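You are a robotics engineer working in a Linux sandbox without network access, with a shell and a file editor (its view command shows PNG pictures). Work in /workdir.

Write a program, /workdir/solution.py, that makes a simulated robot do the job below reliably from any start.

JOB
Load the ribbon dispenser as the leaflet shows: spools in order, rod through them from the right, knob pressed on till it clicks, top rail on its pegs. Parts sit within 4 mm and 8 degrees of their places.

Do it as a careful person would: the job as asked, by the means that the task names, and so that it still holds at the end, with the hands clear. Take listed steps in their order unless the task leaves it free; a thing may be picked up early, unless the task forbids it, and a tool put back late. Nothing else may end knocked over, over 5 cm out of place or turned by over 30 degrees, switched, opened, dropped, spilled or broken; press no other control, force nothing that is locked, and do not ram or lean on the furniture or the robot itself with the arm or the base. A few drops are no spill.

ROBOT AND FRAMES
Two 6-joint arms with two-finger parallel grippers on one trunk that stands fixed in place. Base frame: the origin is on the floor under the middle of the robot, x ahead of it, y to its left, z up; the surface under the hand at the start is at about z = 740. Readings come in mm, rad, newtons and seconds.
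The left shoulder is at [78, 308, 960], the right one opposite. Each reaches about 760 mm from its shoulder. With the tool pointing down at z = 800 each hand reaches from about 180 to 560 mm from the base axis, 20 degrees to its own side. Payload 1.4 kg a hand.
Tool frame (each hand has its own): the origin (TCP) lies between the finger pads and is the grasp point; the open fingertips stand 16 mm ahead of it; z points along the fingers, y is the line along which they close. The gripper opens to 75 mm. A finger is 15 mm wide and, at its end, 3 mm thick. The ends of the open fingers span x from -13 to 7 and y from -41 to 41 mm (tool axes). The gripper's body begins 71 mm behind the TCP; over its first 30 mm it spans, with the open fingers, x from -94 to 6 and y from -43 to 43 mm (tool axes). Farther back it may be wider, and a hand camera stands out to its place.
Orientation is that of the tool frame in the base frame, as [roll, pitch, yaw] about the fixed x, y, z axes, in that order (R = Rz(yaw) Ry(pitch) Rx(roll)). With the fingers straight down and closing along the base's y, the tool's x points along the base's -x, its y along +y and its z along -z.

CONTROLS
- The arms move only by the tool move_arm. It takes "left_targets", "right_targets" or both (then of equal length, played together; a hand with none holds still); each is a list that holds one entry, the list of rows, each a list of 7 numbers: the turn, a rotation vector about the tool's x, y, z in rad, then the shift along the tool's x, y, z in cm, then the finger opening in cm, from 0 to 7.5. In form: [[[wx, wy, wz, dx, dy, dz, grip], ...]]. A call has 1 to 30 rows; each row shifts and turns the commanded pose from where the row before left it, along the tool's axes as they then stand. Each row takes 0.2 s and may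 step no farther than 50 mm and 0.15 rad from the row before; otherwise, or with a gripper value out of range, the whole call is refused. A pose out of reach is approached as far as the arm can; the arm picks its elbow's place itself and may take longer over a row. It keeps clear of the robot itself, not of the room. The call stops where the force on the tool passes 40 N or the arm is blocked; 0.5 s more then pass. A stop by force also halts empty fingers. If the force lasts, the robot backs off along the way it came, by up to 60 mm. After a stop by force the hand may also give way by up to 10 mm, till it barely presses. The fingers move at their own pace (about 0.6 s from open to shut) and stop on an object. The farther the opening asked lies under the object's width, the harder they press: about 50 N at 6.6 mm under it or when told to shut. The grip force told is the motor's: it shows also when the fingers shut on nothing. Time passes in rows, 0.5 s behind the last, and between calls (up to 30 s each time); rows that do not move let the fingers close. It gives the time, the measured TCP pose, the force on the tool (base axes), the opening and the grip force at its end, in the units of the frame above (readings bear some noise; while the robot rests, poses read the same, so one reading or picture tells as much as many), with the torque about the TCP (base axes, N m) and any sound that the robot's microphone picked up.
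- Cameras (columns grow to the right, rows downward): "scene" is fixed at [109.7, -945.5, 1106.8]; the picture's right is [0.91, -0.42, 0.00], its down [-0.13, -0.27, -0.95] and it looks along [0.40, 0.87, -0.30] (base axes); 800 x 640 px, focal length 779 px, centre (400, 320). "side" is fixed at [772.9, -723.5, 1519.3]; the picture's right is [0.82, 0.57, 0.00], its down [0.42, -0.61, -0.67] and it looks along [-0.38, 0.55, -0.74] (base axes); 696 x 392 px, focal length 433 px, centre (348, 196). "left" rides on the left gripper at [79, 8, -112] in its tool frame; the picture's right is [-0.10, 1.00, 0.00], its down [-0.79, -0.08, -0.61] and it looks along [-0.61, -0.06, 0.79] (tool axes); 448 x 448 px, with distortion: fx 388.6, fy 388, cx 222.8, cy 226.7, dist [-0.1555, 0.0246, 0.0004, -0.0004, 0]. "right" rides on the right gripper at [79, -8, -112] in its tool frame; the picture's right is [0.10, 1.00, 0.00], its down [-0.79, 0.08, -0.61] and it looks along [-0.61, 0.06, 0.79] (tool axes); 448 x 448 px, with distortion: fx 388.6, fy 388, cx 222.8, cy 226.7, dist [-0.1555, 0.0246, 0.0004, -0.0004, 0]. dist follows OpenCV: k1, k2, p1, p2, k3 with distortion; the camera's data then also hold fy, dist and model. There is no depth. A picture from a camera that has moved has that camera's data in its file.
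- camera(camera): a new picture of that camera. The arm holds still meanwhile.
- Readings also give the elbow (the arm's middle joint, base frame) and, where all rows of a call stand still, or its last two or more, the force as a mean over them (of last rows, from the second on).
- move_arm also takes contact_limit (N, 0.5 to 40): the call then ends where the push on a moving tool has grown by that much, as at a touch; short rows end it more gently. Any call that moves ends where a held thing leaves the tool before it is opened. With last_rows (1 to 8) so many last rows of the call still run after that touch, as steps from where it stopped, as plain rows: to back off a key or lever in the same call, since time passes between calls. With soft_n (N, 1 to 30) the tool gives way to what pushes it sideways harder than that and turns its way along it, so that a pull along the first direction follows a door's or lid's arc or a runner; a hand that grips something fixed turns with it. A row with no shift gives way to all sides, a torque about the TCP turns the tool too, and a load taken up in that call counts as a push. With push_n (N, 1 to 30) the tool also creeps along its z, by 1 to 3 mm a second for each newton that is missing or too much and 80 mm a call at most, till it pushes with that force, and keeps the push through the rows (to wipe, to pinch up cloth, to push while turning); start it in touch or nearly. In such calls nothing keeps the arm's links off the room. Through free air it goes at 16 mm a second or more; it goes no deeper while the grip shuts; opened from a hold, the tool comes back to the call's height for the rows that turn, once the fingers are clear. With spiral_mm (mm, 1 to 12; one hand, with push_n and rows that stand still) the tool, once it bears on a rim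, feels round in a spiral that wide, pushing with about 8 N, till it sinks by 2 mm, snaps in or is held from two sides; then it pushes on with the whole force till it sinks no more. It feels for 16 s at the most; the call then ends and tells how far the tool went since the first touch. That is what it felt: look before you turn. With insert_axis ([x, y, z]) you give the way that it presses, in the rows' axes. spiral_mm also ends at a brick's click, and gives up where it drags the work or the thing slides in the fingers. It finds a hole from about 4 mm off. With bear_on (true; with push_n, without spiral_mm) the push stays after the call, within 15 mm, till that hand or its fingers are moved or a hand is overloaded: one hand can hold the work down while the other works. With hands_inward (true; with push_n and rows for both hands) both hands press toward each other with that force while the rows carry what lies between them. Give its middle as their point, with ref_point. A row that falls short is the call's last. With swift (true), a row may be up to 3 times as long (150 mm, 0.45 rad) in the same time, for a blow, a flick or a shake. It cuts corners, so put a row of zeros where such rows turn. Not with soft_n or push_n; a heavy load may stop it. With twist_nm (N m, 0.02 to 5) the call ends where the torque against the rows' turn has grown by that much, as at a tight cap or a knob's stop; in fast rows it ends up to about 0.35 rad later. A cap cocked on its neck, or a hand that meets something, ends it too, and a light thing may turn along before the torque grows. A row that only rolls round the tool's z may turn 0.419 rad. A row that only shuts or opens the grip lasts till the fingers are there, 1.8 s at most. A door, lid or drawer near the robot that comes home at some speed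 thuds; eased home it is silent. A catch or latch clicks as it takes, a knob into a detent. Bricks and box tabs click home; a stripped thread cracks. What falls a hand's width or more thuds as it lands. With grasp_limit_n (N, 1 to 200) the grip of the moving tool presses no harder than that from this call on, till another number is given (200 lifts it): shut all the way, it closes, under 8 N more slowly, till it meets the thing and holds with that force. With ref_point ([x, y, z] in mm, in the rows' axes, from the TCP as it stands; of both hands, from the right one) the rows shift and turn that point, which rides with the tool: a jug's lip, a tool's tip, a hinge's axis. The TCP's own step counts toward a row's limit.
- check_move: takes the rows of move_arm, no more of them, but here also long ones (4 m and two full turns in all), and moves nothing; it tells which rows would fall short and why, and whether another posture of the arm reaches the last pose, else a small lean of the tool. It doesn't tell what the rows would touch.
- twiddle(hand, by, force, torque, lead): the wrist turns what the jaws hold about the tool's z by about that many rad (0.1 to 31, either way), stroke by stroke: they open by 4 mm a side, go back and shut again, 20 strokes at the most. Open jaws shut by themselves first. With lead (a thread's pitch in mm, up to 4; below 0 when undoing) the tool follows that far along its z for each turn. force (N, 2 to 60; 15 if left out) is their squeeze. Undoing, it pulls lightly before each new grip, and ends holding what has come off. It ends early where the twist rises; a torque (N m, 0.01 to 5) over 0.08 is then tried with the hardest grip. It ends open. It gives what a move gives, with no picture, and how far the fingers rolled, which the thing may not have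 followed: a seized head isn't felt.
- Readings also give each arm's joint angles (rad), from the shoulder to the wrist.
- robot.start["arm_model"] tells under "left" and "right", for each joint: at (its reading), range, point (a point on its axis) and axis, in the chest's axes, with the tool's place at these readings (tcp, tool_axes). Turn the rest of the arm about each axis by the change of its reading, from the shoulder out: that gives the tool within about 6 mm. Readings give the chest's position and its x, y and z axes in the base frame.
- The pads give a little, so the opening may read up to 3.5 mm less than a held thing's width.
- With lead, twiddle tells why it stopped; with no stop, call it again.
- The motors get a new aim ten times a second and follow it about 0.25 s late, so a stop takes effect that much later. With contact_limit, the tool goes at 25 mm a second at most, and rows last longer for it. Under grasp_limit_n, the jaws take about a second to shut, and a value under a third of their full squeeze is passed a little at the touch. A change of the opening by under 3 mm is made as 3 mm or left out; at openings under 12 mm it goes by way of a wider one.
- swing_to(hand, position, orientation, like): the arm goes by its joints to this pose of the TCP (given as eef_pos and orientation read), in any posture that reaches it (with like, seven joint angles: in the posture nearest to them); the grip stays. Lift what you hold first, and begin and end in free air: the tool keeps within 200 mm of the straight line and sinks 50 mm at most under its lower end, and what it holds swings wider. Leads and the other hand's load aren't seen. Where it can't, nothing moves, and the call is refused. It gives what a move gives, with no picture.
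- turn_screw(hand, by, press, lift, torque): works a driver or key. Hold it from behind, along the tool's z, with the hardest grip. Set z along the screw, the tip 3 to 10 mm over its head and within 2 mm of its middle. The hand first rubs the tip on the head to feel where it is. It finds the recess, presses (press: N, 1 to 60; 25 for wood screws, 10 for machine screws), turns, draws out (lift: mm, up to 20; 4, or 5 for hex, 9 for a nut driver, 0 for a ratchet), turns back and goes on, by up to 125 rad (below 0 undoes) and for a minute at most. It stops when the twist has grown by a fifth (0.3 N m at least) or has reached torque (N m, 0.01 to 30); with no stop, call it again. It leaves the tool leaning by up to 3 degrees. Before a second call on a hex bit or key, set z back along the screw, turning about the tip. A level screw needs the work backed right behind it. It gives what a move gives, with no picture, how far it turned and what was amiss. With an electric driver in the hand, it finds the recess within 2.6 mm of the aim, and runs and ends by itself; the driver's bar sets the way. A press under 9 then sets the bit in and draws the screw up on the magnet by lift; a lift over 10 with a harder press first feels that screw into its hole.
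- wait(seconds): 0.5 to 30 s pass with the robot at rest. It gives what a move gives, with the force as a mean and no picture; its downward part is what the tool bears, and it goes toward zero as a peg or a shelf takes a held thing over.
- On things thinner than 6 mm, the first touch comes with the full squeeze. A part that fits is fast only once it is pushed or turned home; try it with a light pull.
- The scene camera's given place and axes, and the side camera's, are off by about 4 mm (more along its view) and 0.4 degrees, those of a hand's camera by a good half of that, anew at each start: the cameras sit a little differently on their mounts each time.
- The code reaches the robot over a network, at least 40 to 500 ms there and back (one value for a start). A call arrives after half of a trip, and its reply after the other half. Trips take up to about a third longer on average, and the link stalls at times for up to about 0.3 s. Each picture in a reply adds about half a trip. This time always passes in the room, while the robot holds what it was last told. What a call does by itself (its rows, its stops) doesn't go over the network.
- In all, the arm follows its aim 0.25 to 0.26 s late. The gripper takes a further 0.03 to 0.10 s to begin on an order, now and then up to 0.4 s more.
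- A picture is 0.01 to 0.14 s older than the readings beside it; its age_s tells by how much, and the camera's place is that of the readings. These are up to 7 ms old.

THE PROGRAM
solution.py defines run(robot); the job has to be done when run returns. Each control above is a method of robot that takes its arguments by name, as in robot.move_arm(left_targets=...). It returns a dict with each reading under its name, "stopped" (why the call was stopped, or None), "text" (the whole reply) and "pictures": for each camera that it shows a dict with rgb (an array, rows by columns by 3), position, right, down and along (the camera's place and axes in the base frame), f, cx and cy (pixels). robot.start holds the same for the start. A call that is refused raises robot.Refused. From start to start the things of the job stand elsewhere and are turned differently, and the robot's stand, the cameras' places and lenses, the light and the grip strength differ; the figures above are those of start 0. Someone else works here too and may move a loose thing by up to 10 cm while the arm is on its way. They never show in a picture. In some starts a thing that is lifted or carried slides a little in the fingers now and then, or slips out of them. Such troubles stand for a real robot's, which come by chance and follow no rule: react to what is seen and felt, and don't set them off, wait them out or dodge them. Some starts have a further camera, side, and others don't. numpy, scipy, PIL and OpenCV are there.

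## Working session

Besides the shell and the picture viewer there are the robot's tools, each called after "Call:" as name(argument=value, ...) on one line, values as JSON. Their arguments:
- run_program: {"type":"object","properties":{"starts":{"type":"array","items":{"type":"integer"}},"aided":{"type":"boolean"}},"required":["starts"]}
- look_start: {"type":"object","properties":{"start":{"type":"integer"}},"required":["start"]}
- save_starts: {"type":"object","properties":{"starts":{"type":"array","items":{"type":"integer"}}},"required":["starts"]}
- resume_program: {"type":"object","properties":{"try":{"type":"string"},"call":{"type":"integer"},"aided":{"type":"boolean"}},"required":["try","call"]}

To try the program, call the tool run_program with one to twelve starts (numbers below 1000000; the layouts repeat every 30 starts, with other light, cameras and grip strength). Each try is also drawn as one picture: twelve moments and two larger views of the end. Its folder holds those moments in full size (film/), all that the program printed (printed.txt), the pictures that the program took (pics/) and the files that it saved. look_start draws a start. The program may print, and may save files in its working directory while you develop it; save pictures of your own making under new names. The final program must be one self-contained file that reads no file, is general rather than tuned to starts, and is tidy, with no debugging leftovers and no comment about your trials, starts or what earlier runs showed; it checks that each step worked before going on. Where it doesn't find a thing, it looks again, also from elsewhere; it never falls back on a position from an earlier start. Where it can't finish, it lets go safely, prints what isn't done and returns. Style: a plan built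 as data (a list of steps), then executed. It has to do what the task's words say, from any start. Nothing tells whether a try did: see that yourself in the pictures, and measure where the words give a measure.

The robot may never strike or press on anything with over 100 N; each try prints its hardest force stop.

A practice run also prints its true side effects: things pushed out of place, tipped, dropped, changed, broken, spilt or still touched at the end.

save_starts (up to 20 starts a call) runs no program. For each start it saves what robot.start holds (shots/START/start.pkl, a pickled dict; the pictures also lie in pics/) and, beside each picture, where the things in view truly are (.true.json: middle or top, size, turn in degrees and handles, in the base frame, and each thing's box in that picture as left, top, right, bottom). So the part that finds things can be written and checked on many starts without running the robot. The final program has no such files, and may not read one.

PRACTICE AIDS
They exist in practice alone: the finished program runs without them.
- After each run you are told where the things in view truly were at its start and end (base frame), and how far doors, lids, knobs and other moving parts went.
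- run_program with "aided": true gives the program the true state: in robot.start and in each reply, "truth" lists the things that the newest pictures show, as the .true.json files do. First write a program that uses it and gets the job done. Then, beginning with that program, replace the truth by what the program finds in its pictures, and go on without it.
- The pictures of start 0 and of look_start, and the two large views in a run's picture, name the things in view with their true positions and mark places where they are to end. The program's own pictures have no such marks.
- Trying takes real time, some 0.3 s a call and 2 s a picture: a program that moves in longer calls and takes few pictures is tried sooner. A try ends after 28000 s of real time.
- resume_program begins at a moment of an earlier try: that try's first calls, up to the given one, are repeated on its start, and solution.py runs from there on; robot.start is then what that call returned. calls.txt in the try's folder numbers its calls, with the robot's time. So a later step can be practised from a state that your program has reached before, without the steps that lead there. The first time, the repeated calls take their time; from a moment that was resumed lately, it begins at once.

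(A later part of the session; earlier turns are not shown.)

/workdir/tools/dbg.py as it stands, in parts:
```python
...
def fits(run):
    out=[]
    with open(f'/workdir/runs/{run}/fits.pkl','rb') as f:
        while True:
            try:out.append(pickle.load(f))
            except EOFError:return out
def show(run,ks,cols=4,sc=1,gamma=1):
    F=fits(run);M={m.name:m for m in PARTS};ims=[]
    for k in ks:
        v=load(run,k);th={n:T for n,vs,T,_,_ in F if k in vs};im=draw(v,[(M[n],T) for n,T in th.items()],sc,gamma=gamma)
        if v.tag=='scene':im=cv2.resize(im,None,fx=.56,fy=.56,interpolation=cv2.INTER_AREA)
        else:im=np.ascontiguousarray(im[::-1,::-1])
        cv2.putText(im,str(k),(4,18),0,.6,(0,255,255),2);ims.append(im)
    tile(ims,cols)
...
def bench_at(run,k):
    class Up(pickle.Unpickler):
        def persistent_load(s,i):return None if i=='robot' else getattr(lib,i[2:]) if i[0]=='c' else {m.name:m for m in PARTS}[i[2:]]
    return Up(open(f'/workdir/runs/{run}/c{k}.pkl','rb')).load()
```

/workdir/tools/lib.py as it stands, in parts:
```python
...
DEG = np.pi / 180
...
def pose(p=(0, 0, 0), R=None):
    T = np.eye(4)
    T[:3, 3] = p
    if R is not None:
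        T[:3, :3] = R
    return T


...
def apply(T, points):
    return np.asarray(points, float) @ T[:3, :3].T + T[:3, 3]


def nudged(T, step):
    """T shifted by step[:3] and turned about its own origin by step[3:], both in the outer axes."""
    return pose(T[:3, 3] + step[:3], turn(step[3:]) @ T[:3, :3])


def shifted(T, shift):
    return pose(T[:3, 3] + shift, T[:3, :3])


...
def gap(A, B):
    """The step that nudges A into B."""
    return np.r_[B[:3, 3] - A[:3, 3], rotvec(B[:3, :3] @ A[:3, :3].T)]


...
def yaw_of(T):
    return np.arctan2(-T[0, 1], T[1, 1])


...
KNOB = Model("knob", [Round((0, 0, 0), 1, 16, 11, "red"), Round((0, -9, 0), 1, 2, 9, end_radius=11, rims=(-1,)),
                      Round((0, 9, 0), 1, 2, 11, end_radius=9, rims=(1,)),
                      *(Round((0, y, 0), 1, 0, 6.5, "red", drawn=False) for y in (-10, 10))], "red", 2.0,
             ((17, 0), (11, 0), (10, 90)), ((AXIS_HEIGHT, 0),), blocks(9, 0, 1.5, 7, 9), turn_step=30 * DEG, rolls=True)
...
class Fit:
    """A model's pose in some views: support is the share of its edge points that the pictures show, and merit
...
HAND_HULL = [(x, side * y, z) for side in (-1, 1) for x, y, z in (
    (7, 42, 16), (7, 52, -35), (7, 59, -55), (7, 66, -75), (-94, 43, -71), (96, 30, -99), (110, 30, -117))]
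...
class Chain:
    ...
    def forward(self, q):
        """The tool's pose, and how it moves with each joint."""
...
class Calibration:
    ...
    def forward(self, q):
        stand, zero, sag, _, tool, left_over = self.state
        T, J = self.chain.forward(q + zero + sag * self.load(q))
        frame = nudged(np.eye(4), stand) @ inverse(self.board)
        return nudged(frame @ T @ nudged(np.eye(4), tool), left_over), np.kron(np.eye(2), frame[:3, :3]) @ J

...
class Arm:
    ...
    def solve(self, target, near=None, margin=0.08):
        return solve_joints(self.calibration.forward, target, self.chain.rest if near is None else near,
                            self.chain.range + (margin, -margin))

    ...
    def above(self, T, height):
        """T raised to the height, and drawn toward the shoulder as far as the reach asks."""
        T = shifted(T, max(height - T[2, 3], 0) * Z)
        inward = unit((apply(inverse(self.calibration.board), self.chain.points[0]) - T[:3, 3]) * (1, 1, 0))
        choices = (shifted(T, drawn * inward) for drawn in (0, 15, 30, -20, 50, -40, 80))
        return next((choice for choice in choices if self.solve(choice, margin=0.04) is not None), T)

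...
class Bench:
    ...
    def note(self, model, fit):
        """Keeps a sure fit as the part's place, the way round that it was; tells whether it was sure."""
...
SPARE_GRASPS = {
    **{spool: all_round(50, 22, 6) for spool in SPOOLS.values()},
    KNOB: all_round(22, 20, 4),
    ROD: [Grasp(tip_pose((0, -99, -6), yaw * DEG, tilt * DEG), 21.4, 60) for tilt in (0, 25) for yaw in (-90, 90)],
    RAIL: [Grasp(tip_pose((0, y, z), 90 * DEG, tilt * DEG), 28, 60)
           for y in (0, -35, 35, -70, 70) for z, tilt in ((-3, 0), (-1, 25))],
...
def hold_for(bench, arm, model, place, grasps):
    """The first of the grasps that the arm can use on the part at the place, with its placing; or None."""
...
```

```bash
cd /workdir; cat src/c_arm.py; cat src/z_debug.py
```

```text
# --------------------------------------------------------------------------------------------- the arms

OPEN = 75.0
SAFE_HEIGHT = 130.0
HAND_HULL = [(x, side * y, z) for side in (-1, 1) for x, y, z in (
    (7, 42, 16), (7, 52, -35), (7, 59, -55), (7, 66, -75), (-94, 43, -71), (96, 30, -99), (110, 30, -117))]
FRICTION = np.array([0.3, 0.8, 0.6, 0.46, 0.48, 0.45]) * DEG
STIFFNESS = np.array([80, 80, 80, 10.5, 10.5, 10.5]) * 1000.0
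AS_MM = np.array([1, 1, 1, 200, 200, 200])


class Chain:
    """An arm's joints as the robot describes them, in the base frame."""

    def __init__(self, model, chest):
        self.used = np.linalg.norm(model["axis"], axis=1) > 0.5
        self.rest, self.range, points, axes = (np.array(model[key], float)[self.used]
                                               for key in ("at", "range", "point", "axis"))
        self.points, self.axes = points + chest, unit(axes)
        self.tool = pose(np.add(model["tcp"], chest), turn(rotvec(np.transpose(model["tool_axes"]))))

    def forward(self, q):
        """The tool's pose, and how it moves with each joint."""
        T, points, axes = np.eye(4), [], []
        for point, axis, angle in zip(self.points, self.axes, q - self.rest):
            points.append(apply(T, point))
            axes.append(T[:3, :3] @ axis)
            R = turn(axis * angle)
            T = T @ pose(point - R @ point, R)
        T = T @ self.tool
        return T, np.c_[np.cross(axes, T[:3, 3] - points), axes].T


def solve_joints(forward, target, q, limits):
    """The joint angles near q at which forward gives the target, or None."""
    for _ in range(40):
        T, J = forward(q)
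        error, J = gap(T, target) * AS_MM, J * AS_MM[:, None]
        if norm(error) < 0.02:
            return q
        step = np.linalg.solve(J.T @ J + 25 * np.eye(6), J.T @ error)
        q = np.clip(q + step * min(1, 0.5 / np.abs(step).max()), *limits.T)
    return None


class Calibration:
    """Where a hand truly is for given joint angles: a Kalman filter that learns from the hand's pictures.

    Its state has six rows: the stand's offset, the joints' zeros, their sag, their slack, the tool's
    offset, and what is left over, which fades as the hand moves on.
    """
    LEFT_OVER = np.array([0.5, 0.5, 0.5, 0.002, 0.002, 0.002])

    def __init__(self, chain, board):
        self.chain, self.board = chain, board
        self.state = np.array([(0, 0, 4, 0, -DEG, 0), np.zeros(6), np.array([0, 0.6, -0.3, 1.1, 0.9, 0.1]) * DEG,
                               np.array([-0.1, 0, 0, 0, -0.1, -0.1]) * DEG, np.zeros(6), np.zeros(6)])
        doubt = np.r_[10, 10, 4, 0.007, 0.007, 0.02, [0.012] * 3, [0.04] * 3, [0.007] * 6, [0.0012] * 6,
                      1.5, 1.5, 1.5, 0.008, 0.008, 0.008, self.LEFT_OVER]
        self.covariance = np.diag(doubt ** 2)

    @property
    def slack(self):
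        return self.state[3]

    def load(self, q):
        return -self.chain.forward(q)[1][2] / 400

    def forward(self, q):
        stand, zero, sag, _, tool, left_over = self.state
        T, J = self.chain.forward(q + zero + sag * self.load(q))
        frame = nudged(np.eye(4), stand) @ inverse(self.board)
        return nudged(frame @ T @ nudged(np.eye(4), tool), left_over), np.kron(np.eye(2), frame[:3, :3]) @ J

    def sensitivity(self, q, way, eye):
        """How the pose of the hand's camera depends on the state."""
        T, J = self.forward(q)
        return carried(eye - T[:3, 3]) @ np.c_[carried(T[:3, 3]), J, J * self.load(q), J * way,
                                               np.kron(np.eye(2), T[:3, :3]), np.eye(6)]

    def fade(self, travel):
        kept = np.exp(-travel / 60)
        scale = np.r_[np.ones(30), [kept] * 6]
        self.state[5] *= kept
        self.covariance *= np.outer(scale, scale)
        self.covariance[30:, 30:] += np.diag(self.LEFT_OVER ** 2 * (1 - kept ** 2))

    def learn(self, view, q, way):
        """Corrects the view's pose and the state by the grid in the picture; tells whether it could."""
        H, expected = self.sensitivity(q, way, view.eye), view.T
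        before = H @ self.covariance @ H.T + np.diag(np.square(0.3 * self.LEFT_OVER))
        after = pose_from_grid(view, before)
        if after is not None:
            gain = self.covariance @ H.T @ np.linalg.inv(before)
            self.state += (gain @ gap(expected, view.T)).reshape(6, 6)
            self.covariance -= gain @ (before - after) @ gain.T
        return after is not None


class Arm:
    """One arm, steered by where its hand truly is."""

    def __init__(self, robot, name, board):
        self.robot, self.name, self.side = robot, name, 1 if name == "left" else -1
        self.chain = Chain(robot.start["arm_model"][name], robot.start["chest position"])
        self.calibration = Calibration(self.chain, board)
        self.motors, self.way, self.bias = self.chain.rest, np.zeros(6), np.zeros(6)
        self.sounds, self.shyness = [], 0.0
        self.read(robot.start)
        self.aim, self.goal, self.grip = self.told, self.joints, OPEN
        view = View(robot.start["pictures"][name])
        self.mount, self.mount_known = inverse(self.told) @ view.T, False
        self.check_mount(view)
        self.held, self.in_hand, self.way_out = None, np.eye(4), None

    def check_mount(self, view):
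        if not self.mount_known and (mount := camera_mount(view, self.mount, self.opening)) is not None:
            self.mount, self.mount_known = mount, True

    def read(self, reply):
        """Takes in a reply; the motors' angles are refined by the told pose, which is read more finely."""
        value = {key.removeprefix(self.name + "_"): item for key, item in reply.items()}
        self.opening, self.force, self.elbow = value["grip_width"], np.array(value["force"]), value["elbow"]
        self.sounds += [line for line in reply["text"].splitlines() if line.startswith("heard")]
        self.told = pose(value["eef_pos"], Rotation.from_euler("xyz", value["orientation"]).as_matrix())
        rough = np.array(value["joint angles"])[self.chain.used]
        T, J = self.chain.forward(rough)
        J = J * AS_MM[:, None]
        motors = rough + np.linalg.solve(J.T @ J + 100 * np.eye(6), J.T @ (gap(T, self.told) * AS_MM))
        self.calibration.fade(norm(J @ (motors - self.motors)) + 0.5)
        self.way = np.clip(self.way + (motors - self.motors) / (0.1 * DEG), -1, 1)
        self.motors = motors

    @property
    def joints(self):
        return self.motors + self.calibration.slack * self.way

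    @property
    def T(self):
        return self.calibration.forward(self.joints)[0]

    def links(self):
        """Points along the arm from its foot to the gripper's body, in the board's frame."""
        joints = [*apply(inverse(self.calibration.board), [*self.chain.points[:2], self.elbow]),
                  *apply(self.T, [(-45, 0, -290), (-110, 0, -250), (-45, 0, -220), (-45, 0, -90)])]
        return np.vstack([np.linspace(a, b, 8) for a, b in zip(joints, joints[1:])])

    def look(self):
        """A new picture from the hand's camera, placed in the board's frame."""
        self.read(self.robot.wait(seconds=0.5))
        view = View(self.robot.camera(camera=self.name)["pictures"][self.name])
        self.check_mount(view)
        view.T = self.T @ self.mount
        view.mask_hand(self.mount, self.opening)
        view.on_grid = self.calibration.learn(view, self.joints, self.way)
        view.balance()
        return view

    def count_cells(self, views):
        """Puts the hand and its views right where the board's outline shows them to be whole grid cells off."""
        votes = sum(outline_votes(view, -CELLS).sum(1) for view in views) - 10 * CELLS.any(1)
        self.calibration.state[0, :3] += CELLS[votes.argmax()]
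        for view in views:
            view.T = shifted(view.T, CELLS[votes.argmax()])

    def solve(self, target, near=None, margin=0.08):
        return solve_joints(self.calibration.forward, target, self.chain.rest if near is None else near,
                            self.chain.range + (margin, -margin))

    def reaches(self, *targets):
        """Whether the hand gets to all the targets and stays clear of the robot's stand and shoulders there."""
        for T in targets:
            if (q := self.solve(T)) is None:
                return False
            x, y, z = apply(self.chain.forward(q)[0], HAND_HULL).T
            if (x < self.shyness + np.select([z < 868, np.abs(np.abs(y) - 300) < 75], [173, 120], 60)).any():
                return False
        return True

    def above(self, T, height):
        """T raised to the height, and drawn toward the shoulder as far as the reach asks."""
        T = shifted(T, max(height - T[2, 3], 0) * Z)
        inward = unit((apply(inverse(self.calibration.board), self.chain.points[0]) - T[:3, 3]) * (1, 1, 0))
        choices = (shifted(T, drawn * inward) for drawn in (0, 15, 30, -20, 50, -40, 80))
        return next((choice for choice in choices if self.solve(choice, margin=0.04) is not None), T)

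    def line(self, target, step, q=None):
        """Joint angles along the straight way to the target, at most step mm apart; from q or the last goal."""
        q = self.goal if q is None else q
        start, path = self.calibration.forward(q)[0], []
        whole = gap(start, target)
        for share in eased(max(norm(whole[:3]), norm(whole[3:]) * 300), step):
            q = self.solve(nudged(start, share * whole), q, margin=0.02)
            if q is None:
                raise Trouble(f"the {self.name} hand can't reach far enough")
            path.append(q)
        return path

    def lines(self, targets, step):
        path = [self.goal]
        for target in targets:
            path += self.line(target, step, path[-1])
        return path[1:]

    def swing(self, target, q):
        """Joint angles along the joints' own way from q to the target."""
        last = self.solve(target, margin=0.02)
        if last is None:
            raise Trouble(f"the {self.name} hand can't reach far enough")
        return [q + share * (last - q) for share in eased(400 * norm(last - q), 45)]

    def led(self, path):
        """Aims for the motors that lead each joint along the path by its friction, and then relax."""
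        aims, lead = [], np.zeros(6)
        for q in path + path[-1:]:
            lead = np.clip(lead + (q - self.goal) / (0.05 * DEG), -1, 1)
            aims.append(q + self.bias + (FRICTION - self.calibration.slack) * lead)
            self.goal = q
        return aims + [self.goal + self.bias]

    def shaken(self, path, strength):
        """Aims along the path with a tremor that keeps the joints from sticking and then dies away."""
        swings = np.r_[[strength] * (len(path) - 1), np.geomspace(strength, 1, 16), 0]
        swings *= (-1) ** np.arange(len(swings))[::-1]
        self.goal = path[-1]
        return [q + self.bias + swing * FRICTION * (1, 1, -1, 1, 1, 1)
                for q, swing in zip(path + path[-1:] * 16, swings)]

    def strained(self, point, last_force, force, rock=0.0):
        """Aims that lie so far beyond the joints that the hand, staying where it is, pushes at the point.

        At the full force the hand rocks round the point by the angle rock, so that nothing stays jammed.
        """
        T, J = self.calibration.forward(self.goal)
        J = carried(point - T[:3, 3]) @ J
        round_trip = [np.r_[0, 0, 0, np.cos(angle), 0, np.sin(angle)] * rock for angle in spread(0, 2 * np.pi, 0.6)]
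        steps = [(push, np.zeros(6)) for push in np.linspace(last_force, force, 10)]
        steps += [(force, step) for step in (*round_trip * bool(rock), *np.zeros((4, 6)))]
        return [self.goal + self.bias + J[:3].T @ push / STIFFNESS + np.linalg.solve(J, step)
                + (-1) ** k * FRICTION * (k < len(steps) - 2) for k, (push, step) in enumerate(steps)]

    def rows(self, aims):
        """Rows for move_arm, rounded as the robot rounds them so that its aim stays known."""
        rows = []
        for q in aims:
            start = self.aim
            whole = gap(start, self.chain.forward(q)[0])
            count = int(max(norm(whole[:3]) / 48, norm(whole[3:]) / 0.145)) + 1
            for k in range(count):
                step = inverse(self.aim) @ nudged(start, whole * (k + 1) / count)
                spin, shift = (rotvec(step[:3, :3]) / DEG).round(2) * DEG, step[:3, 3].round(1)
                self.aim = self.aim @ pose(shift, turn(spin))
                rows.append([*spin.tolist(), *(shift / 10).tolist(), self.grip / 10])
        return rows

    def route(self, target, height=SAFE_HEIGHT):
        """Aims that take the hand to the target, over the top of all that stands on the board."""
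        path = self.line(self.above(self.calibration.forward(self.goal)[0], height), 30)
        over = self.above(target, height)
        try:
            path += self.line(over, 45, path[-1])
        except Trouble:
            path += self.swing(over, path[-1])
        return self.led(path + self.line(target, 30, path[-1]))

    def go(self, target, height=SAFE_HEIGHT):
        play({self: self.route(target, height)})
        self.check_arrival()

    def move(self, *targets, step=25.0):
        """Goes straight from one target to the next."""
        play({self: self.led(self.lines(targets, step))})

    def check_arrival(self):
        miss = distance(self.T, self.calibration.forward(self.goal)[0])
        if miss > 15:
            raise Trouble(f"the {self.name} hand stopped {miss:.0f} mm short of its aim")

    def ease(self, *targets, step=1.5, strength=2.3):
        """Goes slowly from one target to the next, trembling, so that what it holds can find its way."""
        play({self: self.shaken(self.lines(targets, step), strength)})
        self.way = np.zeros(6)

    def settle(self, target, within=1.5):
        """Comes to rest at a near target in free air, as close as the joints allow."""
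        for _ in range(5):
            self.ease(target, step=6.0, strength=2.8)
            short = np.clip(self.goal - self.joints, -0.4 * DEG, 0.4 * DEG)
            self.bias = np.clip(self.bias + 0.3 * short, -0.6 * DEG, 0.6 * DEG)
            if norm(gap(self.T, target) * (1, 1, 0.6, 80, 80, 80)) < within:
                break

    def aim_anew(self):
        """After a move that fell short, makes the place where the hand is the one that it is aimed at."""
        angles = Rotation.from_matrix(self.told[:3, :3]).as_euler("xyz")
        self.aim, self.goal = self.told, self.joints
        with suppress(self.robot.Refused):
            self.read(self.robot.swing_to(hand=self.name, position=self.aim[:3, 3].tolist(),
                                          orientation=angles.tolist()))

    def set_grip(self, opening, **options):
        self.grip = opening
        call({self: [[0] * 6 + [opening / 10]] * 2}, **options)


def eased(length, step):
    """Shares of a way, at most step mm apart, that start and end gently."""
    count = int(np.ceil(1.5 * length / step + 0.01))
    times = np.arange(1, count + 1) / count
    return times * times * (3 - 2 * times)


def call(rows, **options):
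    """One call of move_arm with the rows of one arm or of both."""
    robot = next(iter(rows)).robot
    try:
        reply = robot.move_arm(**{f"{arm.name}_targets": [part] for arm, part in rows.items()}, **options)
    except robot.Refused as refusal:
        faults = [Trouble(f"the move was refused: {refusal}")]
    else:
        for arm in rows:
            arm.read(reply)
        lines = reply["text"].splitlines()
        faults = [FellShort(line) for line in lines if "out of reach" in line]
        for arm in rows:
            arm.shyness += 5 * any(line.startswith(arm.name) and "robot's body" in line for line in lines)
        faults += [Trouble(line) for line in lines if "leant on" in line]
        faults += [Trouble(reply["stopped"])] if reply["stopped"] else []
    if faults:
        for arm in rows:
            arm.aim_anew()
        raise faults[-1]


def play(aims):
    """Sends one arm or both together through their motors' aims."""
    rows = {arm: arm.rows(part) for arm, part in aims.items()}
    count = max(map(len, rows.values()), default=0)
    rows = {arm: part + [[0] * 6 + [arm.grip / 10]] * (count - len(part)) for arm, part in rows.items()}
    for first in range(0, count, 30):
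        call({arm: part[first:first + 30] for arm, part in rows.items()})


def hand_pose(place, yaw, tilt=0.0, lean=0.0):
    """Fingers down, with the camera looking along yaw; tilt swings them that way, lean to the left of it."""
    return pose(place, turn(Z * yaw) @ turn(X * lean) @ turn(Y * (np.pi - tilt)))


def tip_pose(place, yaw, tilt=0.0):
    """The hand's pose that has the middle of its fingertips at the place."""
    return hand_pose(place, yaw, tilt) @ pose((-0.4, 0, -16))


def view_pose(spot, reach, yaw, tilt=0.0, lean=0.0):
    """The hand's pose from which its camera sees the spot that far away, clear of the fingers."""
    return hand_pose(spot, yaw, tilt, lean) @ pose((0.39 * reach - 79, 0, 112 - 0.92 * reach))


def sight(arm, spot, reach, yaws):
    """A pose that the arm gets to from which its camera sees the spot, looking along one of the yaws (degrees)."""
    for aside in (0, 30, -30, 60, -60):
        for tilt, lean in ((10, 0), (20, 0), (0, 0), (15, 15), (15, -15), (-10, 0), (30, 0), (30, 30), (30, -30)):
            for yaw in yaws:
                T = view_pose(spot, reach, (yaw + aside) * DEG, tilt * DEG, lean * DEG)
                if arm.reaches(T):
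                    return T
    raise Trouble(f"the {arm.name} hand can't get its camera where it should look")


def go_near(targets):
    """Takes one hand or both to poses in free air, where it is no matter if they fall a little short."""
    with suppress(FellShort):
        play({arm: arm.route(T) for arm, T in targets.items()})


import pickle,traceback,base64,zlib,io,time
np.set_printoptions(precision=2,suppress=True,linewidth=170)
U=np.array([1,1,1,57.3,57.3,57.3])
SAVED=[];NOW=[0,0];RESUME=None
def log(*a):
    with open('log.txt','a') as f: print('%d/%.0f'%tuple(NOW),*[('%.2f'%x if isinstance(x,float) else x) for x in a],file=f)
class Proxy:
    def __init__(s,r):s.r=r;s.start=r.start;s.Refused=r.Refused
    def __getattr__(s,n):
        def f(**k):
            NOW[0]+=1;r=getattr(s.r,n)(**k);NOW[1]=r.get('time',NOW[1]);note_truth(r)
            if n!='camera':
                for l in r['text'].split('\n'):
                    if not l.startswith(('stops so far','time','left_','right_','chest','head pan','left joints','right joints')):log('  TEXT',l)
                if r.get('stopped'):log('  STOPPED',r['stopped'])
            return r
        return f
def keep(v,tag=''):
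    pickle.dump(dict(v.__dict__,maps={},rgb=v.rgb.astype('u1'),tag=tag,fits=None),open('v%03d.pkl'%len(SAVED),'wb'));v.k=len(SAVED);SAVED.append(tag)
_look=Arm.look
def look(self):
    b=self.T;t=self.told;v=_look(self);v.hand=self.T;v.opening=self.opening;v.mount=self.mount;keep(v,self.name)
    log(' look',v.k,self.name,v.on_grid,(gap(b,self.T)*U).round(1),'creep %.1f'%norm(gap(t,self.told)[:3]),'at',self.T[:3,3].round(),'grip',self.opening);return v
Arm.look=look
_scene=Bench.scene
def scene(self):
    v=_scene(self);keep(v,'scene');log(' scene',v.k);return v
Bench.scene=scene
_measure=measure;DEPTH=[0]
def record(m,views,f):
    with open('fits.pkl','ab') as o:pickle.dump((m.name,[v.k for v in views],f.T,f.support,f.merit),o)
def measure(m,views,guess,*a,**o):
    f=_measure(m,views,guess,*a,**o)
    if not DEPTH[0]:log('  fit',m.name,(gap(guess,f.T)*U).round(1),'sup',f.support,'merit',float(f.merit),'n',f.points);record(m,views,f)
    return f
_find=find
def find(m,views,*a,**o):
    DEPTH[0]+=1;f=_find(m,views,*a,**o);DEPTH[0]-=1
    log('  FIND',m.name,f.T[:3,3].round(1),'yaw',float(yaw_of(f.T)/DEG),'pitch',float(np.arcsin(f.T[2,1])/DEG),'sup',f.support,'merit',float(f.merit));record(m,views,f);return f
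_tinit=Trouble.__init__
def tinit(self,*a):_tinit(self,*a);self.logged=False
Trouble.__init__=tinit
CLASSES={c.__name__:c for c in(Bench,Arm,Chain,Calibration,Grasp)}
class Pk(pickle.Pickler):
    def persistent_id(s,o):
        if isinstance(o,Proxy):return 'robot'
        if isinstance(o,Model):return 'm:'+o.name
        if isinstance(o,type) and o.__name__ in CLASSES:return 'c:'+o.__name__
def unpk(b,robot):
    class Up(pickle.Unpickler):
        def persistent_load(s,i):return robot if i=='robot' else CLASSES[i[2:]] if i[0]=='c' else {m.name:m for m in PARTS}[i[2:]]
    return Up(io.BytesIO(b)).load()
def checkpoint(bench,k):
    with open('c%d.pkl'%k,'wb') as f:Pk(f).dump(bench)
    open('c%d.txt'%k,'w').write(str(NOW[0]))
_attempt=attempt
_ease=Arm.ease
_play=play
def play(aims):
    t=_play(aims)
    with open('moves.txt','a') as f:
        for a in aims:print(NOW[0],a.name,len(aims[a]),(gap(a.calibration.forward(a.goal)[0],a.T)*U).round(1),'F',a.force,file=f)
    return t
def ease(self,*ts,**o):
    _ease(self,*ts,**o);target=ts[-1];a=len(ts)
    with open('ease.txt','a') as f:print(NOW[0],self.name,a,o,(gap(target,self.T)*U).round(1),'q',((self.joints-self.goal)/DEG).round(2),'bias',(self.bias/DEG).round(2),file=f)
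Arm.ease=ease
def attempt(bench,step):
    k=PLAN.index(step);checkpoint(bench,k);log('STEP',k,step.name,'real %.0f'%(time.time()-T0));return _attempt(bench,step)
_print=print
def say(*a):
    log('SAY',*a);_print(str(NOW[0]),*[str(x)[:110] for x in a])
def _wrap(name):
    f=globals()[name]
    def g(*a,**o):
        log(' >',name,*[x.name for x in a if hasattr(x,'name')]);return f(*a,**o)
    globals()[name]=g
for _n in('lay_ready','free_hands','grip','put_down','recover','carry_plan'):_wrap(_n)
_run=run;T0=time.time()
def run(robot):
    robot=Proxy(robot)
    if RESUME is None:_run(robot)
    else:
        k,NOW[0],data=RESUME;bench=unpk(zlib.decompress(base64.b64decode(data)),robot);carry_out(bench,PLAN[k:])
    log('END real %.0f'%(time.time()-T0))
TRUE={}
def note_truth(r):
    for t in r.get('truth') or []:
        TRUE[t['name']]=t
        pickle.dump((NOW[0],t),open('truths.pkl','ab'))
```

```bash
cd /workdir; cat tools/dbg.py; ls runs | tail -12; cd tools; PYTHONPATH=. python3 -c "
from dbg import *
show('031_start113',[37,38],2,1.5)
"; grep -n "STEP 9" -A60 ../runs/031_start113/log.txt | cut -c1-170 | head -90
```

```text
from lib import *
import pickle,json,glob,sys,time
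np.set_printoptions(precision=2,suppress=True,linewidth=170)
def draw(v,things,sc=2,col=(0,255,0),gamma=1):
    im=cv2.resize((255*(v.rgb[:,:,::-1]/255)**gamma).astype('u1'),None,fx=sc,fy=sc,interpolation=cv2.INTER_CUBIC)
    for m,T in things:
        P=np.vstack([p for s in m.shapes if s.drawn for p,_ in s.edges(apply(inverse(T),v.eye),m.spacing*.7)]);P=apply(T,P);P=P[~hidden(P,v.eye,[(a.shapes,b) for a,b in things])]
        uv,ok=v.project(P)
        for u in uv[ok]: cv2.circle(im,(int((u[0]+.5)*sc),int((u[1]+.5)*sc)),1 if sc>1.5 else 0,col,-1)
    return im
def tile(ims,cols,out='/workdir/tmp/a.png'):
    h=max(i.shape[0] for i in ims);w=max(i.shape[1] for i in ims);M=np.zeros((-(-len(ims)//cols)*h,cols*w,3),'u1')
    for k,i in enumerate(ims): r,c=divmod(k,cols);M[r*h:r*h+i.shape[0],c*w:c*w+i.shape[1]]=i
    cv2.imwrite(out,M)
def read_pose(r,h): return pose(r[h+'_eef_pos'],Rotation.from_euler('xyz',r[h+'_orientation']).as_matrix())
def tpose(t,z=None):
    T=flat_pose(*t['centre'],np.radians(t['yaw']+90))
    if z is not None:T[2,3]=z
    return T
def shot(s):
    st=pickle.load(open(f'/workdir/shots/{s}/start.pkl','rb'));th={}
    for f in glob.glob(f'/workdir/shots/{s}/pics/*.true.json'):
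        for t in json.load(open(f))['things']:th[t['name']]=t
    return st,th
U=np.array([1,1,1,57.3,57.3,57.3])
def load(run,k):
    v=View.__new__(View);v.__dict__=pickle.load(open(f'/workdir/runs/{run}/v{k:03d}.pkl','rb'));v.rgb=v.rgb.astype('f4');return v
def truth(run):
    th={t['name']:t for t in pickle.load(open(f'/workdir/runs/{run}/truth.pkl','rb'))};B=tpose(th['grey project board'],746)
    return {k:inverse(B)@tpose(t,746 if k=='ribbon dispenser' else None) for k,t in th.items()}
def fits(run):
    out=[]
    with open(f'/workdir/runs/{run}/fits.pkl','rb') as f:
        while True:
            try:out.append(pickle.load(f))
            except EOFError:return out
def show(run,ks,cols=4,sc=1,gamma=1):
    F=fits(run);M={m.name:m for m in PARTS};ims=[]
    for k in ks:
        v=load(run,k);th={n:T for n,vs,T,_,_ in F if k in vs};im=draw(v,[(M[n],T) for n,T in th.items()],sc,gamma=gamma)
        if v.tag=='scene':im=cv2.resize(im,None,fx=.56,fy=.56,interpolation=cv2.INTER_AREA)
        else:im=np.ascontiguousarray(im[::-1,::-1])
        cv2.putText(im,str(k),(4,18),0,.6,(0,255,255),2);ims.append(im)
    tile(ims,cols)
import lib,io
def bench_at(run,k):
    class Up(pickle.Unpickler):
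        def persistent_load(s,i):return None if i=='robot' else getattr(lib,i[2:]) if i[0]=='c' else {m.name:m for m in PARTS}[i[2:]]
    return Up(open(f'/workdir/runs/{run}/c{k}.pkl','rb')).load()
029_start83
030_start83
031_start113
031_start143
031_start173
031_start64
031_start65
031_start66
031_start67
031_start68
031_start69
031_start70
135:179/495 STEP 9 lay the knob ready real 901
136-179/495  > lay_ready left knob
137-182/504  look 37 left True [-0.4 -0.  -0.2 -0.  -0.1 -0. ] creep 0.4 at [-96. 200.  94.] grip 75.10
138-182/504   fit knob [ 0.  -0.1  0.   0.  -0.  -0.7] sup 0.85 merit 0.82 n 87
139-182/504  > grip left knob
140-186/512  look 38 left False [ 0.1 -0.2 -0.  -0.1 -0.  -0. ] creep 0.1 at [-94. 199.  30.] grip 47.00
141-186/512   fit knob [ 0.1  2.7  0.  -0.   0.   0.1] sup 0.01 merit 0.00 n 82
142-186/512 SAY lay the knob ready: the knob doesn't show between the fingers
143-186/512  > recover lay the knob ready
144-186/512  > free_hands
145-196/531  look 39 left True [-0.   0.5 -0.1  0.   0.   0. ] creep 0.1 at [-68. 385. 157.] grip 75.10
146-198/532  look 40 right True [-0.3 -0.  -0.  -0.1  0.   0.1] creep 0.1 at [ -70. -254.  156.] grip 72.50
147-201/539  look 41 left True [0.1 0.2 0.2 0.  0.  0.1] creep 0.0 at [  4. 300. 155.] grip 75.10
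148-203/540  look 42 right True [-0.3 -0.6  0.3  0.   0.  -0.1] creep 0.1 at [   4. -300.  155.] grip 72.50
149-206/547  look 43 left True [-0.3 -0.6 -0.2  0.1 -0.  -0.1] creep 0.3 at [ 50. 256. 156.] grip 75.10
150-208/548  look 44 right True [-0.3  0.2  0.1  0.1  0.   0.1] creep 0.2 at [  50. -256.  154.] grip 72.50
151-211/552  look 45 left True [-0.   0.1 -0.2  0.   0.   0.2] creep 0.0 at [ -1. 111. 155.] grip 75.10
152-213/554  look 46 right True [-0.1 -0.1 -0.2  0.  -0.1  0. ] creep 0.1 at [  -0. -113.  153.] grip 72.50
153-214/554  scene 47
154-214/554   fit dispenser [-0.   0.5 -0.1 -0.  -0.   0.1] sup 0.89 merit 0.63 n 1515
155-214/554   fit rod [ 0.   0.  -0.2 -0.1 -0.   0. ] sup 0.85 merit 0.65 n 596
156-214/554   fit rail [ 0.  -0.  -0.1 -0.   0.1  0. ] sup 0.83 merit 0.69 n 803
157-214/554   fit yellow spool [-0.   0.   0.1 -0.   0.   0. ] sup 0.89 merit 0.79 n 581
158-214/554   fit knob [-0.2  0.   0.  -0.  -0.   0.5] sup 0.91 merit 0.81 n 354
159-214/554  > lay_ready left knob
160-218/570  look 48 left True [ 0.3  0.1 -0.  -0.1 -0.   0.1] creep 0.3 at [-94. 200.  94.] grip 75.10
161-218/570   fit knob [ 0.3 -0.   0.   0.  -0.  -0.3] sup 0.90 merit 0.86 n 87
162-218/570  > grip left knob
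163-223/582  look 49 left False [ 0.2 -0.2 -0.  -0.1 -0.  -0. ] creep 0.2 at [-94. 200.  29.] grip 47.40
164-223/582   fit knob [0. 0. 0. 0. 0. 0.] sup 0.00 merit 0.00 n 86
165-223/582 SAY lay the knob ready: the knob doesn't show between the fingers
166-223/582  > recover lay the knob ready
167-223/582  > free_hands
168-233/601  look 50 left True [-0.1  0.4 -0.  -0.   0.   0.1] creep 0.1 at [-69. 386. 156.] grip 75.10
169-235/602  look 51 right True [-0.2  0.   0.   0.  -0.   0. ] creep 0.0 at [ -71. -255.  156.] grip 72.50
170-238/609  look 52 left True [-0.1 -0.3  0.2  0.   0.1 -0. ] creep 0.0 at [  3. 299. 155.] grip 75.10
171-240/610  look 53 right True [-0.2 -0.4 -0.2  0.1  0.  -0.2] creep 0.2 at [   4. -301.  154.] grip 72.50
172-243/617  look 54 left True [ 0.  -0.2 -0.   0.   0.1 -0. ] creep 0.2 at [ 50. 256. 154.] grip 75.10
173-245/618  look 55 right True [-0.1  0.6  0.2  0.  -0.   0.1] creep 0.1 at [  50. -255.  154.] grip 72.50
174-248/622  look 56 left True [-0.3 -0.3 -0.4  0.1 -0.  -0.1] creep 0.1 at [ -0. 110. 155.] grip 75.10
175-250/624  look 57 right True [-0.4  0.7 -0.2 -0.  -0.   0.2] creep 0.5 at [  -1. -111.  153.] grip 72.50
176-251/624  scene 58
177-251/624   fit dispenser [ 0.   0.1 -0.1  0.  -0.   0. ] sup 0.88 merit 0.62 n 1502
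178-251/624   fit rod [-0.  -0.1 -0.1 -0.1  0.  -0. ] sup 0.84 merit 0.67 n 579
179-251/624   fit rail [-0.   0.  -0.1  0.   0.1  0. ] sup 0.83 merit 0.69 n 786
180-251/624   fit yellow spool [-0.   0.   0.1 -0.   0.   0. ] sup 0.89 merit 0.78 n 581
181-251/624   fit knob [-0.3  0.1  0.1  0.   0.   0.3] sup 0.92 merit 0.80 n 354
182-251/624  > lay_ready left knob
183-256/645  look 59 left True [ 1.  -0.6 -0.  -0.1 -0.2 -0.1] creep 0.1 at [-82. 222.  93.] grip 75.10
184-256/645   fit knob [-0.1 -0.1 -0.   0.   0.   0.4] sup 0.92 merit 0.84 n 85
185-256/645  > grip left knob
186-257/646   TEXT left hand out of reach, approached as far as the arm can: row 2 (row 2: the arm would meet the robot's body; short by 21.0 mm and 0.0 rad)
187-258/647 SAY lay the knob ready: left hand out of reach, approached as far as the arm can: row 2 (row 2: the arm would meet the robot's body; short by 21.0 mm and 0.0 
188-258/647  > recover lay the knob ready
189-258/647  > free_hands
190-268/667  look 60 left True [ 0.1  0.   0.   0.  -0.  -0. ] creep 0.1 at [-71. 385. 155.] grip 75.10
191-270/669  look 61 right True [ 0.1  0.  -0.1  0.  -0.   0. ] creep 0.1 at [ -70. -255.  156.] grip 72.50
192-273/675  look 62 left True [-0.   0.2  0.4  0.   0.1  0. ] creep 0.0 at [  4. 300. 154.] grip 75.10
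193-275/676  look 63 right True [0.1 0.1 0.3 0.  0.  0.1] creep 0.1 at [   2. -299.  154.] grip 72.50
194-278/683  look 64 left True [-0.2  0.  -0.1  0.1  0.1 -0. ] creep 0.5 at [ 50. 255. 154.] grip 75.10
195-280/684  look 65 right True [ 0.2 -0.3  0.1  0.1 -0.   0. ] creep 0.1 at [  49. -256.  154.] grip 72.50Traceback (most recent call last):
  File "<string>", line 2, in <module>
    from dbg import *
  File "/workdir/tools/dbg.py", line 1, in <module>
    from lib import *
  File "/workdir/tools/lib.py", line 11, in <module>
    import cv2
ModuleNotFoundError: No module named 'cv2'
```

```bash
cd /workdir/tools; echo $PYTHONPATH; python3 -c "
from dbg import *
show('031_start113',[37,38],2,1.5)
"
```

```text
(no output)
```

View /workdir/tmp/a.png

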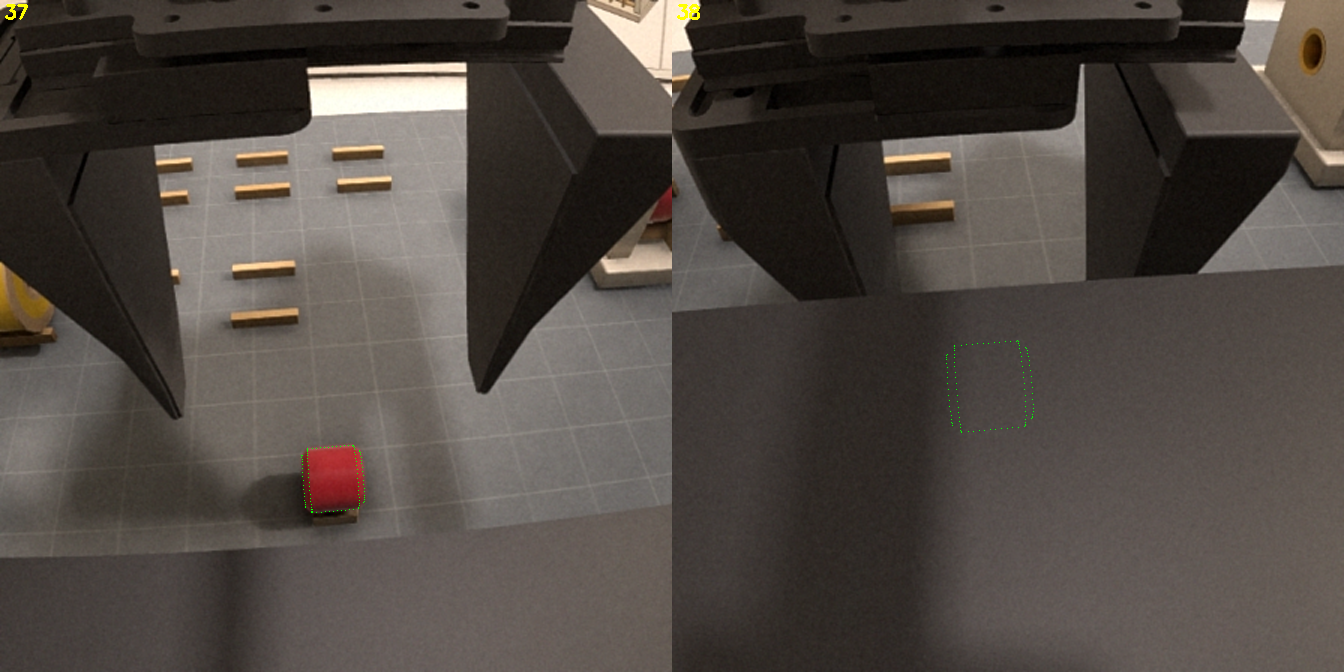

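```bash
cd /workdir/tools; cat > /tmp/t.py <<'E'
from dbg import *
b=bench_at('031_start113',9);arm=b.left
F=fits('031_start113')
T=[T for n,vs,T,_,_ in F if 59 in vs and n=='knob'][0]
b.note(KNOB,Fit(T,1.,100,1.))
print(b.board[:3,3],yaw_of(b.board)/DEG)
for i,g in enumerate(SPARE_GRASPS[KNOB]):
    u=hold_for(b,arm,KNOB,b.places[KNOB],[g])
    if u:
        hand=b.places[KNOB]@u.hand
        print(i,hand[:3,3],hand[:3,2],hand[:3,0])
        hov=arm.above(hand@pose(-40*Z),hand[2,3]+65)
        for s in np.linspace(0,1,6):
            Tt=nudged(hov,s*gap(hov,shifted(hand,10*Z)))
            q=arm.solve(Tt);W=arm.chain.forward(q)[0]
            P=apply(W,HAND_HULL)
            print('  ',W[:3,3],'min x below 868',P[P[:,2]<868][:,0].min(), 'min x', P[:,0].min(), P[P[:,0].argmin()],q)
E
python3 /tmp/t.py; grep -n "^25[5-8]" ../runs/031_start113/calls.txt | cut -c1-300; sed -n 1,3p ../runs/031_start113/calls.txt | cut -c1-200
```

```text
255:255 644.8 s wait
256:256 644.8 s camera
257:257 646.1 s move_arm
258:258 646.9 s swing_to
1 0.1 s camera
2 13.6 s move_arm
3 14.7 s waitTraceback (most recent call last):
  File "/tmp/t.py", line 1, in <module>
    from dbg import *
ModuleNotFoundError: No module named 'dbg'
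```

```bash
cd /workdir/tools; PYTHONPATH=.:$PYTHONPATH python3 /tmp/t.py
```

```text
[310.75 -48.31 746.  ] 0.3265257317056771
10 [-94.65 200.03  29.  ] [ 0.  0. -1.] [-1.   -0.01 -0.  ]
   [213.35 149.05 841.15] min x below 868 205.3014924984766 min x 105.2566258151544 [105.26 178.4  960.08] [0.64 0.08 2.33 0.74 1.55 0.65]
   [213.28 148.99 830.14] min x below 868 205.22947216523525 min x 105.18150655130181 [105.18 178.34 949.06] [0.64 0.11 2.35 0.69 1.55 0.65]
   [213.21 148.92 819.12] min x below 868 205.1578547533107 min x 105.10650128028723 [105.11 178.28 938.04] [0.64 0.14 2.37 0.64 1.55 0.66]
   [213.14 148.86 808.11] min x below 868 205.08617080959706 min x 105.03115318262184 [105.03 178.22 927.02] [0.64 0.18 2.39 0.59 1.55 0.66]
   [213.06 148.8  797.09] min x below 868 205.01364061171398 min x 104.95470144004436 [104.95 178.16 916.  ] [0.64 0.21 2.4  0.54 1.55 0.66]
   [212.99 148.74 786.07] min x below 868 204.9390153949953 min x 104.87592351715361 [104.88 178.1  904.98] [0.64 0.25 2.42 0.48 1.55 0.66]
```

```bash
cd /workdir/tools; cat > /tmp/t.py <<'E'
from dbg import *
b=bench_at('031_start113',9);arm=b.left
T0=b.places[KNOB]
for dx in (0.5,1,2):
  b.places[KNOB]=shifted(T0,dx*X)
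  for i,g in enumerate(SPARE_GRASPS[KNOB]):
    u=hold_for(b,arm,KNOB,b.places[KNOB],[g])
    if u and i<10:
        hand=b.places[KNOB]@u.hand
        hov=arm.above(hand@pose(-40*Z),hand[2,3]+65)
        print(dx,i,hand[:3,3],hand[:3,2],hand[:3,0],'hover',hov[:3,3])
        for s in np.linspace(0,1,4):
            Tt=nudged(hov,s*gap(hov,shifted(hand,10*Z)))
            q=arm.solve(Tt);W=arm.chain.forward(q)[0]
            P=apply(W,HAND_HULL)
            print('  ',W[:3,3],'min x below 868',P[P[:,2]<868][:,0].min(), 'min x', P[:,0].min(), P[P[:,0].argmin()],q)
E
PYTHONPATH=.:$PYTHONPATH python3 /tmp/t.py; grep -n "^25[3-8] " ../runs/031_start113/moves.txt; grep -n "meet the robot" ../runs/031_start1[47]3/log.txt -B4 | cut -c1-200
```

```text
0.5 5 [-91.63 205.52  27.42] [-0.23 -0.42 -0.88] [ 0.11 -0.91  0.41] hover [-82.34 222.47  92.42]
   [227.28 170.25 840.66] min x below 868 183.9557333396722 min x 182.46915048233765 [182.47 196.13 926.41] [0.09 0.1  2.53 0.74 1.09 1.68]
   [224.13 164.55 822.33] min x below 868 180.79725448502603 min x 179.33821058344293 [179.34 190.45 908.08] [0.11 0.16 2.57 0.62 1.09 1.71]
   [220.97 158.84 803.98] min x below 868 177.6373784626991 min x 176.20625443371787 [176.21 184.76 889.74] [0.15 0.23 2.6  0.5  1.08 1.74]
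   [217.81 153.11 785.63] min x below 868 174.4737971250081 min x 173.07104647801546 [173.07 179.05 871.39] [0.18 0.31 2.63 0.38 1.08 1.78]
1 4 [-91.08 194.65  27.42] [-0.24  0.42 -0.88] [0.1  0.91 0.41] hover [-81.61 177.8   92.42]
   [227.4  128.25 840.5 ] min x below 868 183.6305222167085 min x 183.6305222167085 [183.63 140.59 841.29] [ 0.94  0.63  1.77  1.25  1.6  -0.67]
   [224.   133.68 822.11] min x below 868 180.2236078038529 min x 180.2236078038529 [180.22 146.02 822.9 ] [ 0.94  0.65  1.82  1.18  1.6  -0.67]
   [220.59 139.11 803.71] min x below 868 176.81414590619357 min x 176.81414590619357 [176.81 151.46 804.5 ] [ 0.93  0.68  1.87  1.1   1.61 -0.68]
   [217.17 144.56 785.31] min x below 868 173.40194559639463 min x 173.40194559639463 [173.4  156.9  786.11] [ 0.93  0.71  1.91  1.03  1.61 -0.68]
1 5 [-91.13 205.52  27.42] [-0.23 -0.42 -0.88] [ 0.11 -0.91  0.41] hover [-81.84 222.47  92.42]
   [227.79 170.26 840.66] min x below 868 184.457248197491 min x 182.96948283707846 [182.97 196.14 926.4 ] [0.08 0.1  2.53 0.74 1.09 1.68]
   [224.63 164.56 822.32] min x below 868 181.29898039835757 min x 179.8386883019618 [179.84 190.46 908.07] [0.11 0.16 2.57 0.62 1.09 1.71]
   [221.47 158.84 803.98] min x below 868 178.13930552143879 min x 176.70686676788912 [176.71 184.76 889.73] [0.15 0.23 2.6  0.51 1.08 1.74]
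   [218.31 153.11 785.63] min x below 868 174.97593068094284 min x 173.57179837703586 [173.57 179.06 871.39] [0.18 0.31 2.63 0.38 1.08 1.78]
2 0 [-89.77 199.69  28.67] [-0.26 -0.   -0.97] [-0.01  1.   -0.  ] hover [-79.41 199.74  93.67]
   [229.3  149.65 840.71] min x below 868 184.40222429638428 min x 184.40222429638428 [184.4  155.97 837.07] [ 0.73  0.29  2.11  0.95  1.37 -0.85]
   [225.7  149.47 822.38] min x below 868 180.80273160528264 min x 180.80273160528264 [180.8  155.79 818.75] [ 0.74  0.32  2.15  0.87  1.37 -0.84]
   [222.1  149.29 804.04] min x below 868 177.20006935422253 min x 177.20006935422253 [177.2  155.61 800.42] [ 0.74  0.36  2.19  0.79  1.37 -0.83]
   [218.49 149.11 785.7 ] min x below 868 173.59377179802627 min x 173.59377179802627 [173.59 155.43 782.08] [ 0.75  0.41  2.22  0.71  1.37 -0.82]
2 4 [-90.08 194.65  27.42] [-0.24  0.42 -0.88] [0.1  0.91 0.41] hover [-80.61 177.8   92.42]
   [228.41 128.26 840.49] min x below 868 184.63364976259382 min x 184.63364976259382 [184.63 140.6  841.27] [ 0.93  0.63  1.77  1.25  1.6  -0.67]
   [225.   133.69 822.1 ] min x below 868 181.2273321571828 min x 181.2273321571828 [181.23 146.03 822.89] [ 0.93  0.66  1.82  1.18  1.61 -0.68]
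   [221.59 139.13 803.7 ] min x below 868 177.81847206219177 min x 177.81847206219177 [177.82 151.47 804.49] [ 0.93  0.68  1.87  1.11  1.61 -0.68]
   [218.18 144.57 785.3 ] min x below 868 174.4068799353451 min x 174.4068799353451 [174.41 156.91 786.1 ] [ 0.93  0.71  1.91  1.03  1.61 -0.68]
2 5 [-90.13 205.52  27.42] [-0.23 -0.42 -0.88] [ 0.11 -0.91  0.41] hover [-80.84 222.47  92.42]
   [228.79 170.28 840.66] min x below 868 185.46026101216094 min x 183.97013519626734 [183.97 196.15 926.4 ] [0.08 0.1  2.53 0.74 1.09 1.68]
   [225.63 164.57 822.32] min x below 868 182.30241426825256 min x 180.8396315538736 [180.84 190.47 908.07] [0.11 0.16 2.57 0.62 1.09 1.71]
   [222.48 158.86 803.97] min x below 868 179.1431409876005 min x 177.70807977339047 [177.71 184.78 889.73] [0.14 0.23 2.6  0.51 1.08 1.74]
   [219.32 153.13 785.62] min x below 868 175.98017843291433 min x 174.57329097871434 [174.57 179.07 871.38] [0.18 0.31 2.63 0.39 1.08 1.78]
123:254 left 41 [-0.4  0.1  0.4  0.   0.3  0.1] F [ 0.9 -0.8 -0.6]
../runs/031_start143/log.txt-136-174/487  > lay_ready left knob
../runs/031_start143/log.txt-137-178/501  look 37 left True [ 2.1 -0.7  0.5 -0.2 -0.5  0.2] creep 0.1 at [-82. 222.  92.] grip 75.10
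../runs/031_start143/log.txt-138-178/501   fit knob [-0.   0.   0.  -0.  -0.   0.2] sup 0.87 merit 0.80 n 84
../runs/031_start143/log.txt-139-178/501  > grip left knob
../runs/031_start143/log.txt:140:179/503   TEXT left hand out of reach, approached as far as the arm can: row 2 (row 2: the arm would meet the robot's body; short by 20.0 mm and 0.0 rad)
../runs/031_start143/log.txt:141:180/504 SAY lay the knob ready: left hand out of reach, approached as far as the arm can: row 2 (row 2: the arm would meet the robot's body; short by 20.0 mm and 0.0 r
--
../runs/031_start173/log.txt-174-233/673  > lay_ready left knob
../runs/031_start173/log.txt-175-237/688  look 50 left True [ 1.3 -1.2  0.2 -0.2 -0.2 -0. ] creep 0.1 at [-81. 223.  93.] grip 75.00
../runs/031_start173/log.txt-176-237/688   fit knob [ 0.1 -0.1  0.  -0.   0.   0.3] sup 0.85 merit 0.80 n 85
../runs/031_start173/log.txt-177-237/688  > grip left knob
../runs/031_start173/log.txt:178:238/690   TEXT left hand out of reach, approached as far as the arm can: row 2 (row 2: the arm would meet the robot's body; short by 15.0 mm and 0.0 rad)
../runs/031_start173/log.txt:179:239/691 SAY lay the knob ready: left hand out of reach, approached as far as the arm can: row 2 (row 2: the arm would meet the robot's body; short by 15.0 mm and 0.0 r
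```

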